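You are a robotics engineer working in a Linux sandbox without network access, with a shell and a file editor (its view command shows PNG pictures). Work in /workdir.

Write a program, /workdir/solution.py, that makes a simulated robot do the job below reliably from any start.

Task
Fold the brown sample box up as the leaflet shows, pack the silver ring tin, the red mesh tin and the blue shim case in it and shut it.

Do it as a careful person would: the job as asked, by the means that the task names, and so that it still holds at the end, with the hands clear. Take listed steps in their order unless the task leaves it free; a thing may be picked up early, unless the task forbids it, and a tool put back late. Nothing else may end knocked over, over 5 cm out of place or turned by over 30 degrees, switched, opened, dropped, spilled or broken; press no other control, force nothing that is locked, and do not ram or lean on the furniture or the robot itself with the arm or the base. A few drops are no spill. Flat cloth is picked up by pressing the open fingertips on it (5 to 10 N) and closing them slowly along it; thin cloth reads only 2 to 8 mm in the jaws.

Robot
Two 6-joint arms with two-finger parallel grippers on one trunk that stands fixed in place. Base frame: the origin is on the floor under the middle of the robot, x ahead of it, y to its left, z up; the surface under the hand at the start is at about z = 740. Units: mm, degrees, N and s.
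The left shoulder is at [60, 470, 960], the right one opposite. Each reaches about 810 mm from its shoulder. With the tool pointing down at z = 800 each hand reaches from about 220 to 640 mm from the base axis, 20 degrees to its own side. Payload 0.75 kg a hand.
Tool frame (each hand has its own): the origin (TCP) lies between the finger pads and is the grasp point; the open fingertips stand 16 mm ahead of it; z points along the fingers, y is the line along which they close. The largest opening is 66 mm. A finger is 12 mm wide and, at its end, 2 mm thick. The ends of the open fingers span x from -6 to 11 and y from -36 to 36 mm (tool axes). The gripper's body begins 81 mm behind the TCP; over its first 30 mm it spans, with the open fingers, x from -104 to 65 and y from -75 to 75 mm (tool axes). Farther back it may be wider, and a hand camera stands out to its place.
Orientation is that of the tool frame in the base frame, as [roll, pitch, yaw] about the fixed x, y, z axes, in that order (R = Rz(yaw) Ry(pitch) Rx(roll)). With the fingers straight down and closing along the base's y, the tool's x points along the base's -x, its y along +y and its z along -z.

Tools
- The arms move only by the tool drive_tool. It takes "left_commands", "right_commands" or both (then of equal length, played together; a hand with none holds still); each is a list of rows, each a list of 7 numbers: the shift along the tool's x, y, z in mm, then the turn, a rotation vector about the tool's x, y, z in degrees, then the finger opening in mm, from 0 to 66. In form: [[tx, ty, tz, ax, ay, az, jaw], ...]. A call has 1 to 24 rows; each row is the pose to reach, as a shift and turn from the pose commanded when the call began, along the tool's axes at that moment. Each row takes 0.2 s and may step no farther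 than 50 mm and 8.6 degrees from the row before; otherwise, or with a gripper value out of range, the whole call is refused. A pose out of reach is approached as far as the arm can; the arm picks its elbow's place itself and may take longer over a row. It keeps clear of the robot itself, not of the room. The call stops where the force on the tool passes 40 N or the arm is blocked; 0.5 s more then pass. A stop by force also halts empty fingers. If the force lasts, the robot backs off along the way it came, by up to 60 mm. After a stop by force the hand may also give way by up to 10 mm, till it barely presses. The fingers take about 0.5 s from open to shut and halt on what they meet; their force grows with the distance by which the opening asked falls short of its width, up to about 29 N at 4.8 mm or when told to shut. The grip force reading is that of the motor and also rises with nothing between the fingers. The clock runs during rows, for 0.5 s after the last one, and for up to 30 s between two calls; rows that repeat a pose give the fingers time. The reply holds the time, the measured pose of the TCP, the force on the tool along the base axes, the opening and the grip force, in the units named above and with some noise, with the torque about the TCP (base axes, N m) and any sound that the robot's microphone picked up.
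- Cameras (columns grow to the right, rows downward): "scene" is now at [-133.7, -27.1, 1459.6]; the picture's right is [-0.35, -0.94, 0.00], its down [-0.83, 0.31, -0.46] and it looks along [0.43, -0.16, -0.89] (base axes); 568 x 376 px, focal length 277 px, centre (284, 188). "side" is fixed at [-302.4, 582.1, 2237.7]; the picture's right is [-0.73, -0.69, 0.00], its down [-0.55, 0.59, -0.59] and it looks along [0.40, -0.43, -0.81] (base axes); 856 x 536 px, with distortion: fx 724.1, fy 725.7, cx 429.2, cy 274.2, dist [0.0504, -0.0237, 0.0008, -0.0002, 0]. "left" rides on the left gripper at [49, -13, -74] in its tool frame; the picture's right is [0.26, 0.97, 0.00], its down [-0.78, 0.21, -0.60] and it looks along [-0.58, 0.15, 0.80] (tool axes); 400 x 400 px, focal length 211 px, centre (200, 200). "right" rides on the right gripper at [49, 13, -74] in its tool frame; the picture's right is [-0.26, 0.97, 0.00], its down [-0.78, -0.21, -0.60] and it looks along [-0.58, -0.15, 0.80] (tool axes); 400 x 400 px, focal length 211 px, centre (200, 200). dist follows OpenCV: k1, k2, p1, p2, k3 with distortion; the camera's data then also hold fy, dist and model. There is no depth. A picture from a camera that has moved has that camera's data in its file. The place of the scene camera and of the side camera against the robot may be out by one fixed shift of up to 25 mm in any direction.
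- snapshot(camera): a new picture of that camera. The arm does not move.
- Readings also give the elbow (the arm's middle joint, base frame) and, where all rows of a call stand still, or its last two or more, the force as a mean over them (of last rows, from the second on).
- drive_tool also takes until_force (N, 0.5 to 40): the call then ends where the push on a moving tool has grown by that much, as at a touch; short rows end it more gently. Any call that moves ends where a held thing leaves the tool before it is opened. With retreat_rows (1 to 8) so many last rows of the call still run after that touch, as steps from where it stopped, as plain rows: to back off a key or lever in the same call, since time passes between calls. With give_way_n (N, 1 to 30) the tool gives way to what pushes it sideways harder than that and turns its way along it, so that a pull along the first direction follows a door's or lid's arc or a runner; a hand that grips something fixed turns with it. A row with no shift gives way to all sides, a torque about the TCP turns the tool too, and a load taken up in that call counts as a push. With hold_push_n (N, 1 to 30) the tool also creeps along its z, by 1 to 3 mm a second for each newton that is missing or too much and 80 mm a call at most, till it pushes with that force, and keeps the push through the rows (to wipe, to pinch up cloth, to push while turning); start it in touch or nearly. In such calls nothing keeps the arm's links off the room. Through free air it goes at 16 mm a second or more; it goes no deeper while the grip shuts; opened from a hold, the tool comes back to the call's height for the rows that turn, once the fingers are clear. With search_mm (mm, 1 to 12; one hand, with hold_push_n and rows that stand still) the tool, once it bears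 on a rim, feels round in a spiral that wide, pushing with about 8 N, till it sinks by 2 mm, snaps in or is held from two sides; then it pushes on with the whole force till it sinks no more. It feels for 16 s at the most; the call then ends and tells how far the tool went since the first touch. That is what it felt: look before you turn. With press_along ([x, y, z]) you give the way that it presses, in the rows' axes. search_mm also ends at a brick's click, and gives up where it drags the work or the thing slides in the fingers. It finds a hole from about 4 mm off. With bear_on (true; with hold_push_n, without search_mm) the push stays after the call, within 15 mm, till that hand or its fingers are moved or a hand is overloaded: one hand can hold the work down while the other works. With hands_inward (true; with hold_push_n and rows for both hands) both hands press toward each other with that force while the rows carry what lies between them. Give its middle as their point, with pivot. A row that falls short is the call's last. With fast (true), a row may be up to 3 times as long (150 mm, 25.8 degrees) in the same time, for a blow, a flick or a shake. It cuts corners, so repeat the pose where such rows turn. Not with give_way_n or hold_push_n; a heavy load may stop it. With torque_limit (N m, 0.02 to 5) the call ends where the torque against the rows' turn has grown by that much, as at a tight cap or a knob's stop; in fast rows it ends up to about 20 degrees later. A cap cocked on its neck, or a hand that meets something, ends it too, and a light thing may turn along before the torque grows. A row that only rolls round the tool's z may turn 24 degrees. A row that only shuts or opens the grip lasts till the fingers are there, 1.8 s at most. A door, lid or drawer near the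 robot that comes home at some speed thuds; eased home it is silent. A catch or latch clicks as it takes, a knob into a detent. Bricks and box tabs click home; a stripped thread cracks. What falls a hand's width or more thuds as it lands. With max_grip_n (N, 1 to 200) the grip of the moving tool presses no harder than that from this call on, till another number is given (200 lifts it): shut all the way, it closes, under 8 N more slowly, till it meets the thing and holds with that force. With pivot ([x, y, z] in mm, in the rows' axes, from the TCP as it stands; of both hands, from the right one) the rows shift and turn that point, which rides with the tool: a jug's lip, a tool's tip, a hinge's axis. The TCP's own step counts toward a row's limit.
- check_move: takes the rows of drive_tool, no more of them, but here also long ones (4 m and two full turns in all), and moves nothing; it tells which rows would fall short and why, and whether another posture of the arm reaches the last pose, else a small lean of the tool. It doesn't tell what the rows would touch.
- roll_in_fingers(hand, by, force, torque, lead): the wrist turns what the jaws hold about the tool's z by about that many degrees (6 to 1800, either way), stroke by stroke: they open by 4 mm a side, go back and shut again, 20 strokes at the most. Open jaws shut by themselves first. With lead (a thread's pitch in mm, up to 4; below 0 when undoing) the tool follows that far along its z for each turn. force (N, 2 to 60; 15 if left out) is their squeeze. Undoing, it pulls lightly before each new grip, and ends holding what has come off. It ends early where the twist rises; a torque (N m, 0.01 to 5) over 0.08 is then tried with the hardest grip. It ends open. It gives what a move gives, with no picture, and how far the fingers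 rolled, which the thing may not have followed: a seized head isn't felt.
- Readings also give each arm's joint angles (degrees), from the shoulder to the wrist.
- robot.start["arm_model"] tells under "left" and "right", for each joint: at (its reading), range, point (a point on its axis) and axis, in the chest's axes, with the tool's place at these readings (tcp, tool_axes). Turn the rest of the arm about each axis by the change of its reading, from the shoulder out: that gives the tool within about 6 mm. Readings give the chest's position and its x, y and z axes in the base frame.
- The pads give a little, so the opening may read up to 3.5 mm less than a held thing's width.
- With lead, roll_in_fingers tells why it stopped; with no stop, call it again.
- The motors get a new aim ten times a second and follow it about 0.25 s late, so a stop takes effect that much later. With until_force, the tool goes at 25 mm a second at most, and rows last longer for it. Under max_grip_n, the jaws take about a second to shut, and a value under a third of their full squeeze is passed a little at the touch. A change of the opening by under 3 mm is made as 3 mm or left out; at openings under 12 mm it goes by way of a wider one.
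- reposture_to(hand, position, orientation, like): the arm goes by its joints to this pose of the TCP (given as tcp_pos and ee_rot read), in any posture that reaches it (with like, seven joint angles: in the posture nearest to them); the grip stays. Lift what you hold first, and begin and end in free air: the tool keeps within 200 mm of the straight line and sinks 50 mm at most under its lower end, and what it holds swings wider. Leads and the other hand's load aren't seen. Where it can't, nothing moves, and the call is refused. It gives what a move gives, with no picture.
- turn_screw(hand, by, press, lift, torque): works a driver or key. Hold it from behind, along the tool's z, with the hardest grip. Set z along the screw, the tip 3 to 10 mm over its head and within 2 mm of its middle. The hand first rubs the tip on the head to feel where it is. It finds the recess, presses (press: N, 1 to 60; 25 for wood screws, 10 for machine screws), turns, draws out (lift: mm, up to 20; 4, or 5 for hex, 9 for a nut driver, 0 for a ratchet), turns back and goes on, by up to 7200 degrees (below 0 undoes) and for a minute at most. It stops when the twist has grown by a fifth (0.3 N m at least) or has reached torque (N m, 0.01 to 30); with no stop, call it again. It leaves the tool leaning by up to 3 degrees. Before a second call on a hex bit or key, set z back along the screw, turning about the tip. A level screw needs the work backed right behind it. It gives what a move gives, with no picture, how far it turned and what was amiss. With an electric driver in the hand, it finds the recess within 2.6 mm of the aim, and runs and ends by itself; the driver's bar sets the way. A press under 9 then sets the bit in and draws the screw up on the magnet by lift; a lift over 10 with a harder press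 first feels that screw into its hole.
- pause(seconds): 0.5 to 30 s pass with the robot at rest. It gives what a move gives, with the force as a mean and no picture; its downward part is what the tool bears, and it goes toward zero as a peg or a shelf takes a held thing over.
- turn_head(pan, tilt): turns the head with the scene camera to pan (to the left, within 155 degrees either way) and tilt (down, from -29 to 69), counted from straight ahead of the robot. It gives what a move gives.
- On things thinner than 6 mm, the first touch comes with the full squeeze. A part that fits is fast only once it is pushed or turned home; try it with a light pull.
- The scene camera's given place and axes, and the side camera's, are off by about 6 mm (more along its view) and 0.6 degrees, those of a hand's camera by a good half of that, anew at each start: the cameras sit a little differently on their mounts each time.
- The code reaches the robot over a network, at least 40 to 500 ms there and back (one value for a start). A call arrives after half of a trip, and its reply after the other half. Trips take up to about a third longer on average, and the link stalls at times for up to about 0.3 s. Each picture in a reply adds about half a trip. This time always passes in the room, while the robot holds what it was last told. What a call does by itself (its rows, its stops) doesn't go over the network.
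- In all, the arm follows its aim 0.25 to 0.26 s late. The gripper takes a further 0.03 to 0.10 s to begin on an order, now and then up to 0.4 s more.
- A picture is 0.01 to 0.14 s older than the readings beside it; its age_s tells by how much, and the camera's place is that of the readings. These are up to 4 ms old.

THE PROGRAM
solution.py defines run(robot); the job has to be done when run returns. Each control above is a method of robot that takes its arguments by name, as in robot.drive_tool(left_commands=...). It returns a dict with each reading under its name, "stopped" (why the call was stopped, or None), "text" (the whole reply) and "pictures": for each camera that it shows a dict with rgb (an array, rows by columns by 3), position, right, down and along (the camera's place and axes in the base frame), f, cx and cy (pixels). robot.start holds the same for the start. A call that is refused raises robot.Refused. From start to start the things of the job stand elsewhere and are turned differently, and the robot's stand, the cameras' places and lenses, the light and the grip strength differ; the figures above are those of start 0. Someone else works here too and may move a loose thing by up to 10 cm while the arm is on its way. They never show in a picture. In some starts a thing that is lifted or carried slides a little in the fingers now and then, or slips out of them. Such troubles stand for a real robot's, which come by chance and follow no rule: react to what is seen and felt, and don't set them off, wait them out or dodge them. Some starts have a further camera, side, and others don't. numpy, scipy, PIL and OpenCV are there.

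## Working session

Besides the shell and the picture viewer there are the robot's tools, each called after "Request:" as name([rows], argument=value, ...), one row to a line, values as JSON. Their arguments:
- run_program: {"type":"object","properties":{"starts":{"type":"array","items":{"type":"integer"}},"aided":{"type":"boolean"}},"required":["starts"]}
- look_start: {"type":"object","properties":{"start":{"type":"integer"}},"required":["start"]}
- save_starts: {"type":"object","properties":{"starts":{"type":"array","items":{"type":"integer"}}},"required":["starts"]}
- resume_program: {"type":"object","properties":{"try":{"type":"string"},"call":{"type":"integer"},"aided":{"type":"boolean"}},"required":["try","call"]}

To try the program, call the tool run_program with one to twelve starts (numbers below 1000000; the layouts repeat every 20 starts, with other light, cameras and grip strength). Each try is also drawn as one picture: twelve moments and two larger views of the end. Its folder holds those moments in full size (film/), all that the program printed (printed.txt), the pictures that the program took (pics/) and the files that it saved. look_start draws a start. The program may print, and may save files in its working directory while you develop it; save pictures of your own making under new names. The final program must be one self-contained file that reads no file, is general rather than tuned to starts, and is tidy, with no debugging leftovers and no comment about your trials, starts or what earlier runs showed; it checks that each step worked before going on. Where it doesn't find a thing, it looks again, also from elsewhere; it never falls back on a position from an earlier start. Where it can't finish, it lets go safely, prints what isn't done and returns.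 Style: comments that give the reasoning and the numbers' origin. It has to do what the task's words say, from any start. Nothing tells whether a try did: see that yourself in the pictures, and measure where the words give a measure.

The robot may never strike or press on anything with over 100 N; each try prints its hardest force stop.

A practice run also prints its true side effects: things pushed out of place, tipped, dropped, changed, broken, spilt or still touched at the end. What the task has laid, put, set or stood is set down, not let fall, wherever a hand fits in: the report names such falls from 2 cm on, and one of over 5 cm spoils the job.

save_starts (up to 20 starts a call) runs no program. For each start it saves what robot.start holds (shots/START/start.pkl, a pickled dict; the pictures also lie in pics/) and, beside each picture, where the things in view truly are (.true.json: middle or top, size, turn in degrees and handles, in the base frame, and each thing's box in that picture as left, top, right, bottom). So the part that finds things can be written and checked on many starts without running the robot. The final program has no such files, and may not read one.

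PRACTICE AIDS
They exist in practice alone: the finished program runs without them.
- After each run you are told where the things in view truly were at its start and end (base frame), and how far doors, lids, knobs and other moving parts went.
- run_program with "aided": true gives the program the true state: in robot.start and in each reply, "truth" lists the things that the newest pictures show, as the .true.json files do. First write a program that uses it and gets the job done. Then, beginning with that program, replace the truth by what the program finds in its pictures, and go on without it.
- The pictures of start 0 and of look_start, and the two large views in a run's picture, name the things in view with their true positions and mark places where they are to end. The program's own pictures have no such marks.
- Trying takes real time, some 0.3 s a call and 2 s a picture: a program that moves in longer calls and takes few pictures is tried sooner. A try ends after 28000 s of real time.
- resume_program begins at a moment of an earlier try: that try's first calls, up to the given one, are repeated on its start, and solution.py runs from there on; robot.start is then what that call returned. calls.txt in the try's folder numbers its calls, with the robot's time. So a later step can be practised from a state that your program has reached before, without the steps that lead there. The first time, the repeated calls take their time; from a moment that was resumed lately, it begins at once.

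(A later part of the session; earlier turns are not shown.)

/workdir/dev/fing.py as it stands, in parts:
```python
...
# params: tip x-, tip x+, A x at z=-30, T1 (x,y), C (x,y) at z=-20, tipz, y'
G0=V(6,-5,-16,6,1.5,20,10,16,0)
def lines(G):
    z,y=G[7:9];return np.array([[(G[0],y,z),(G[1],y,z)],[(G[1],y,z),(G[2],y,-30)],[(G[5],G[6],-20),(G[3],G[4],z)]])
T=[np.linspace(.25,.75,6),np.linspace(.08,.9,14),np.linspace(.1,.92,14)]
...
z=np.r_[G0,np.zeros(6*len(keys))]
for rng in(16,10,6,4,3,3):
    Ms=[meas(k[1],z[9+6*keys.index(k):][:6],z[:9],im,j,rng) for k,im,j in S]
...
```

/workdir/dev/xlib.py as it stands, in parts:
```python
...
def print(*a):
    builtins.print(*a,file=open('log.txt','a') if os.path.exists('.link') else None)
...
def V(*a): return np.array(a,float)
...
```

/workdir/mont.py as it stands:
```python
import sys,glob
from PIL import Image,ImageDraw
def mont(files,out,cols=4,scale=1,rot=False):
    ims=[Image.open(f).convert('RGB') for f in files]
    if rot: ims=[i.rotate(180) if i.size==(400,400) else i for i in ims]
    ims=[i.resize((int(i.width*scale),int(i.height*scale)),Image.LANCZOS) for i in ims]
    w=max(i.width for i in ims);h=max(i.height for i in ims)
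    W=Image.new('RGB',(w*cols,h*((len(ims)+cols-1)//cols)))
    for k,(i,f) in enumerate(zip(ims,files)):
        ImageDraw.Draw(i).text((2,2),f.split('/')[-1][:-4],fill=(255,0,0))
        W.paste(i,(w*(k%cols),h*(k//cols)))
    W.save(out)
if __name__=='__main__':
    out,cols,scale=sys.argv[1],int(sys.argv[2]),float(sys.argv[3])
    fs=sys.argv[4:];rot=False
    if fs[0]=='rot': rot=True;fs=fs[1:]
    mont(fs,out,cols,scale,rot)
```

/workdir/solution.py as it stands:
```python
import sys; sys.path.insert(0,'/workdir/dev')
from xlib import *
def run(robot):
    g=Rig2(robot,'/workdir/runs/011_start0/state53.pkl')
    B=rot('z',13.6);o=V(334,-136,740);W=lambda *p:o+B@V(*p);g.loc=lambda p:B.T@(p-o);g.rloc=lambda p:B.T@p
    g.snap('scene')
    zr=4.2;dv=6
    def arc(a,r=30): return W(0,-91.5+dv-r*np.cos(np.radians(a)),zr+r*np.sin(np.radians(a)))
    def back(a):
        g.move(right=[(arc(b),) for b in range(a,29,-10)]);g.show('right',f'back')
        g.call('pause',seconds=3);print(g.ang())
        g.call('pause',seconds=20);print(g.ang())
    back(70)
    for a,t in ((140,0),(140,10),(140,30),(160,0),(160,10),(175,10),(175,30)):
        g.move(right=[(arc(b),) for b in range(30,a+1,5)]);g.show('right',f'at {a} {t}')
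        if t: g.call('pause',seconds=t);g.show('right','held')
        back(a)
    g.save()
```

View /workdir/pics/m1.png

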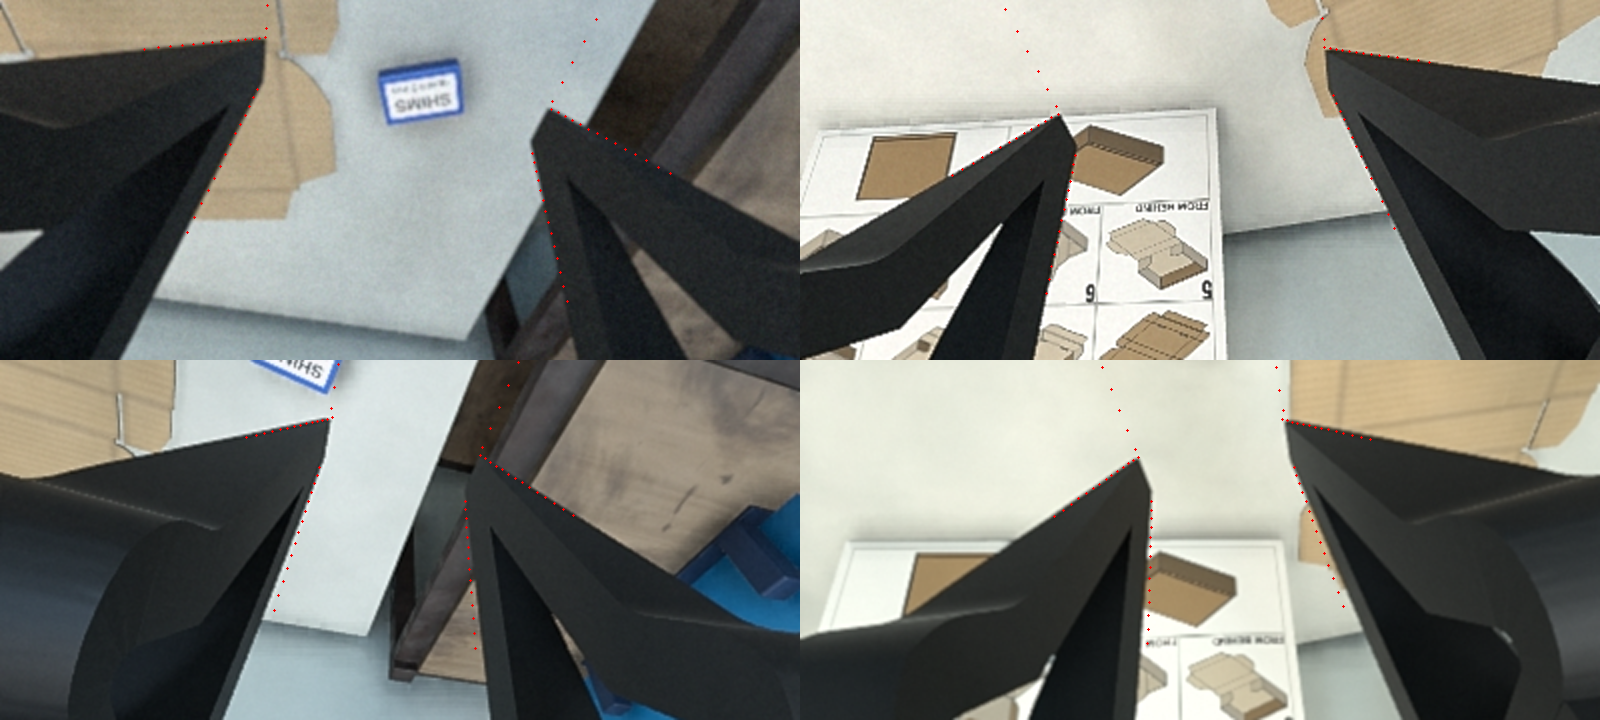

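```bash
cd /workdir; python3 - <<'E'
s=open('dev/fing.py').read()
s=s.replace("G0=V(6,-5,-16,6,1.5,20,10,16,0)","G0=V(0,-3.5,-11,7.5,1,17.5,11,16,0)")
s=s.replace("np.array([[(G[0],y,z),(G[1],y,z)],[(G[1],y,z),(G[2],y,-30)],[(G[5],G[6],-20),(G[3],G[4],z)]])","np.array([[(G[3],y,z),(G[1],y,z)],[(G[1],y,z),(G[2],G[0],-30)],[(G[5],G[6],-20),(G[3],y+1,z)]])")
s=s.replace("for rng in(16,10,6,4,3,3)","for rng in(16,10,6,4,3,3,3)")
open('dev/fing.py','w').write(s)
E
python3 dev/fing.py 0.01 | tail -3;python3 dev/fing.py 3 | tail -3
```

```text
3 [  4.15  -1.57 -17.23   8.47   1.    15.72  16.89  16.    -0.  ] 0.08470630212815428 2765
3 [  4.16  -1.57 -17.23   8.47   1.    15.72  16.89  16.    -0.  ] 0.08460504958661463 2765
[ 0.01  0.15 -0.9  -0.03 -0.01  0.09] [3.26 2.04 4.2  0.15 0.13 0.24] [ 0.02  0.13  2.32  0.02 -0.03 -0.27] [ 2.62 -3.95 -0.07 -0.4  -0.07  0.47]
3 [  4.24  -1.55 -17.56   8.49   1.    15.9   17.3   16.91  -0.  ] 0.08357488506773678 2760
3 [  4.25  -1.55 -17.56   8.49   1.    15.89  17.33  16.9   -0.  ] 0.08369697598986398 2759
[ 0.01  0.14 -0.02 -0.04  0.    0.09] [3.26 2.04 4.21 0.15 0.13 0.23] [ 0.08  0.15  3.23  0.02 -0.07 -0.24] [ 2.58 -3.96  0.79 -0.41 -0.04  0.46]
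```

View /workdir/pics/m1.png

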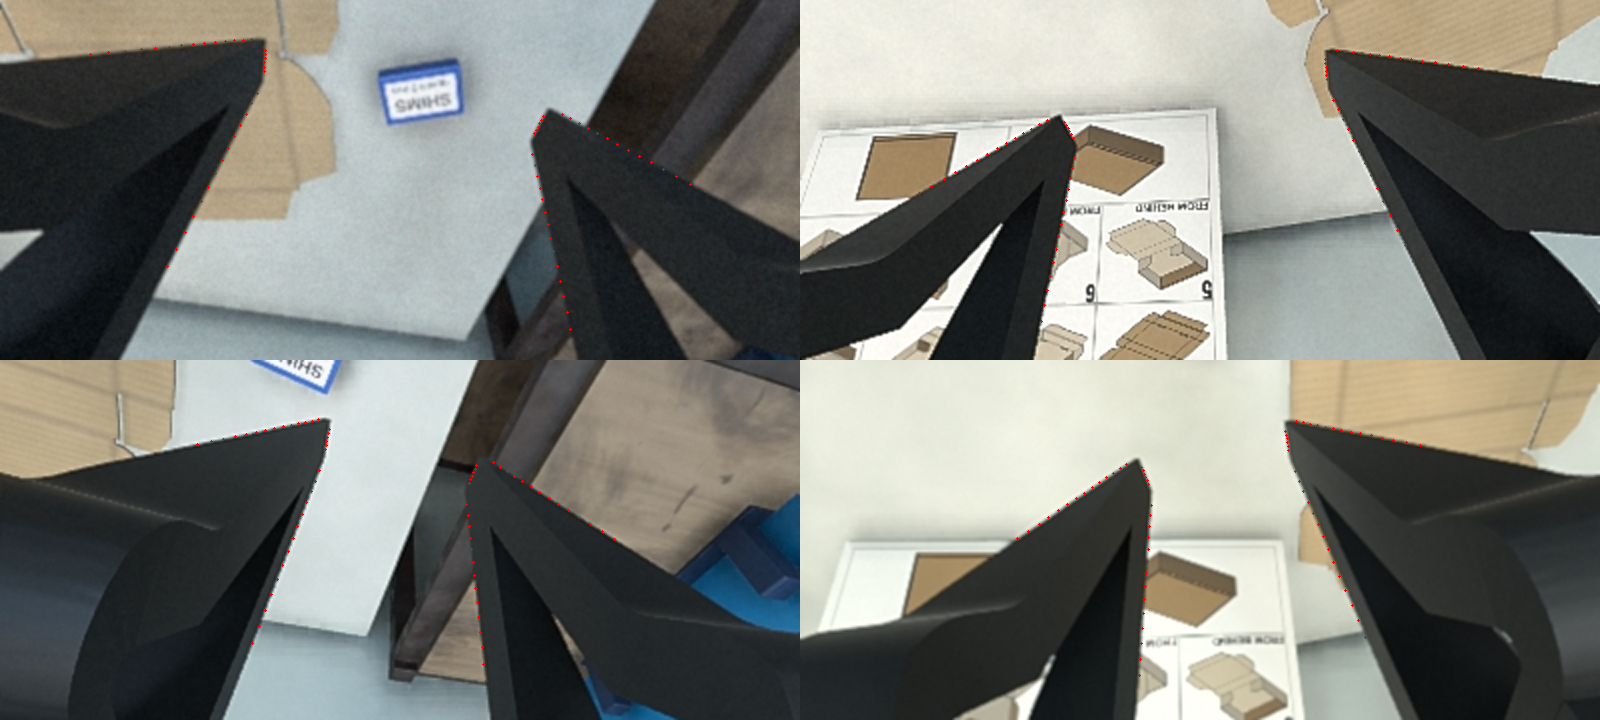

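```bash
cd /workdir
cat > dev/t3.py <<'E'
import sys;sys.path.insert(0,'/workdir/dev')
from xlib import *
import cv2
crops=[]
for s in range(20):
    st=pickle.load(open(f'shots/{s}/start.pkl','rb'));T={}
    for c in st['pictures']:
        for t in json.load(open(f'shots/{s}/pics/000_{c}.true.json'))['things']:
            T[t['name']]=t
            if 'sample' not in t['name'] and c in('left','right') and 'box' in t:
                a,b,e,d=t['box']
                if a>5 and b>5 and e<395 and d<150:
                    x,y=(a+e)//2,(b+d)//2;crops.append(cv2.resize(cv2.getRectSubPix(st['pictures'][c]['rgb'],(80,80),(x,y)),(160,160),interpolation=cv2.INTER_CUBIC))
    f=lambda n:(T[n]['centre'][:2],T[n]['yaw']) if n in T else None
    print(s,f('brown sample box'),f('silver ring tin'),f('blue shim case'),f('red mesh tin'),V(*st['left_tcp_pos']).round(),V(*st['right_tcp_pos']).round(),st['head pan, tilt'],'side' in st['pictures'],T['brown sample box']['foot_top_z'][0])
crops=(crops+[crops[0]*0]*30)[:30]
cv2.imwrite('pics/m1.png',np.vstack([np.hstack(crops[i:i+10]) for i in(0,10,20)])[...,::-1])
E
python3 dev/t3.py; python3 mont.py pics/m2.png 3 1 shots/{1,2,3,4,5,6}/pics/000_scene.png; cat runs/011_start0/solution.py
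```

```text
0 ([336.0, -141.0], -76.0) ([269.0, 116.0], -93.0) ([430.0, 79.0], -66.0) ([301.0, -361.0], -104.0) [350.  38. 966.] [ 378. -293. 1034.] [-20.3, 62.4] True 740.0
1 ([294.0, -82.0], -84.0) ([272.0, 80.0], -120.0) ([397.0, 102.0], -68.0) ([373.0, -280.0], -94.0) [ 336.  112. 1048.] [ 355. -220. 1054.] [-26.1, 61.5] True 740.0
2 ([340.0, -176.0], -87.0) ([226.0, 64.0], -67.0) ([373.0, 60.0], -58.0) ([407.0, -389.0], -113.0) [ 288.   26. 1052.] [ 380. -368. 1032.] [-28.1, 58.7] True 740.0
3 ([311.0, -135.0], -91.0) ([241.0, 65.0], -72.0) ([520.0, 38.0], -89.0) ([337.0, -388.0], -90.0) [288.   2. 942.] [ 367. -359. 1059.] [-11.4, 50.2] True 740.0
4 ([360.0, -149.0], -99.0) ([274.0, 40.0], -68.0) ([359.0, 65.0], -75.0) ([314.0, -387.0], -88.0) [ 352.    7. 1007.] [ 343. -341. 1071.] [-28.3, 65.4] True 740.0
5 ([337.0, -161.0], -86.0) ([308.0, 46.0], -91.0) ([405.0, 63.0], -54.0) ([252.0, -348.0], -74.0) [ 289.   16. 1057.] [ 324. -330. 1033.] [-5.3, 62.0] True 740.0
6 ([398.0, -152.0], -55.0) ([312.0, 103.0], -67.0) ([445.0, 102.0], -91.0) ([282.0, -371.0], -97.0) [ 285.   46. 1060.] [ 416. -346.  988.] [-11.6, 66.4] True 740.0
7 ([356.0, -162.0], -81.0) ([305.0, 53.0], -78.0) ([497.0, 74.0], -96.0) ([225.0, -379.0], -78.0) [352.   3. 964.] [ 366. -353. 1028.] [0.3, 62.0] True 740.0
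8 ([408.0, -148.0], -109.0) ([269.0, 112.0], -74.0) ([526.0, 59.0], -109.0) ([235.0, -368.0], -123.0) [351.  35. 970.] [ 393. -262.  992.] [-20.1, 47.7] True 740.0
9 ([325.0, -165.0], -79.0) ([277.0, 38.0], -80.0) ([382.0, 138.0], -104.0) ([280.0, -399.0], -74.0) [ 287.   37. 1063.] [ 344. -288. 1051.] [-30.2, 63.3] True 740.0
10 ([324.0, -160.0], -86.0) ([245.0, 66.0], -106.0) ([418.0, 80.0], -67.0) ([239.0, -352.0], -112.0) [ 288.   16. 1061.] [ 355. -404. 1008.] [-28.6, 61.9] True 740.0
11 ([314.0, -179.0], -62.0) ([223.0, 87.0], -93.0) ([449.0, 100.0], -47.0) ([247.0, -387.0], -98.0) [ 289.   -0. 1036.] [ 338. -298. 1056.] [-2.4, 59.3] True 740.0
12 ([384.0, -180.0], -82.0) ([246.0, 71.0], -68.0) ([490.0, 48.0], -115.0) ([338.0, -389.0], -99.0) [ 351.   40. 1025.] [ 331. -303. 1041.] [-21.0, 49.7] True 740.0
13 ([374.0, -135.0], -95.0) ([300.0, 104.0], -88.0) ([373.0, 88.0], -101.0) ([312.0, -331.0], -108.0) [ 346.   71. 1035.] [ 404. -271. 1010.] [-13.1, 58.2] True 740.0
14 ([385.0, -159.0], -95.0) ([326.0, 136.0], -80.0) ([403.0, 78.0], -102.0) ([303.0, -395.0], -93.0) [352.  23. 981.] [ 462. -333.  998.] [-4.9, 58.6] True 740.0
15 ([394.0, -175.0], -110.0) ([281.0, 9.0], -98.0) ([504.0, 41.0], -83.0) ([260.0, -428.0], -96.0) [353.   9. 983.] [ 382. -322. 1025.] [-30.8, 49.6] True 740.0
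16 ([366.0, -154.0], -95.0) ([317.0, 134.0], -72.0) ([476.0, 77.0], -56.0) ([253.0, -381.0], -65.0) [ 288.   12. 1040.] [ 406. -327. 1036.] [-22.5, 55.4] True 740.0
17 ([336.0, -136.0], -100.0) ([268.0, 105.0], -117.0) ([506.0, 29.0], -63.0) ([222.0, -355.0], -121.0) [346.  68. 983.] [ 378. -390. 1052.] [-1.1, 46.8] True 740.0
18 ([285.0, -132.0], -68.0) ([285.0, 70.0], -78.0) ([450.0, 107.0], -94.0) ([289.0, -380.0], -95.0) [352.  14. 999.] [ 339. -244. 1025.] [-2.1, 60.1] True 740.0
19 ([379.0, -114.0], -92.0) ([316.0, 52.0], -119.0) ([537.0, 42.0], -113.0) ([270.0, -371.0], -110.0) [ 288.   15. 1038.] [ 414. -332. 1042.] [-28.5, 48.0] True 740.0
import sys; sys.path.insert(0,'/workdir/dev')
from xlib import *
def run(robot):
    g=Rig2(robot,'/workdir/runs/009_start0/state31.pkl')
    B=rot('z',13.6);o=V(334,-137,740);W=lambda *p:o+B@V(*p);g.loc=lambda p:B.T@(p-o);g.rloc=lambda p:B.T@p
    g.snap('scene')
    zr=4.2;dv=6
    def arc(a,r=30): return W(0,-91.5+dv-r*np.cos(np.radians(a)),zr+r*np.sin(np.radians(a)))
    def rad(a,f): return B@V(0,f*np.cos(np.radians(a)),-f*np.sin(np.radians(a)))
    g.move(right=[(arc(a,43),None,None,rad(a-10,4)) for a in range(0,51,5)]);g.show('right')
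    g.go('right',arc(45,56),F=(0,0,0),step=8);g.show('right')
    g.move(right=[(W(0,-140,zr+5),),(W(0,-115,zr+5),)],step=8);g.show('right')
    a0=15
    for a in (60,80,100,120,140):
        g.move(right=[(arc(b),) for b in range(a0,a+1,5)]);g.show('right',f'at {a}')
        a0=max(a-65,15)
        g.move(right=[(arc(b),) for b in range(a,a0-1,-5)]);g.show('right',f'back')
        g.call('pause',seconds=5);g.show('right','wait')
    g.snap('right');g.snap('scene')
    g.call('pause',seconds=30);g.show('right','wait');g.save()
```

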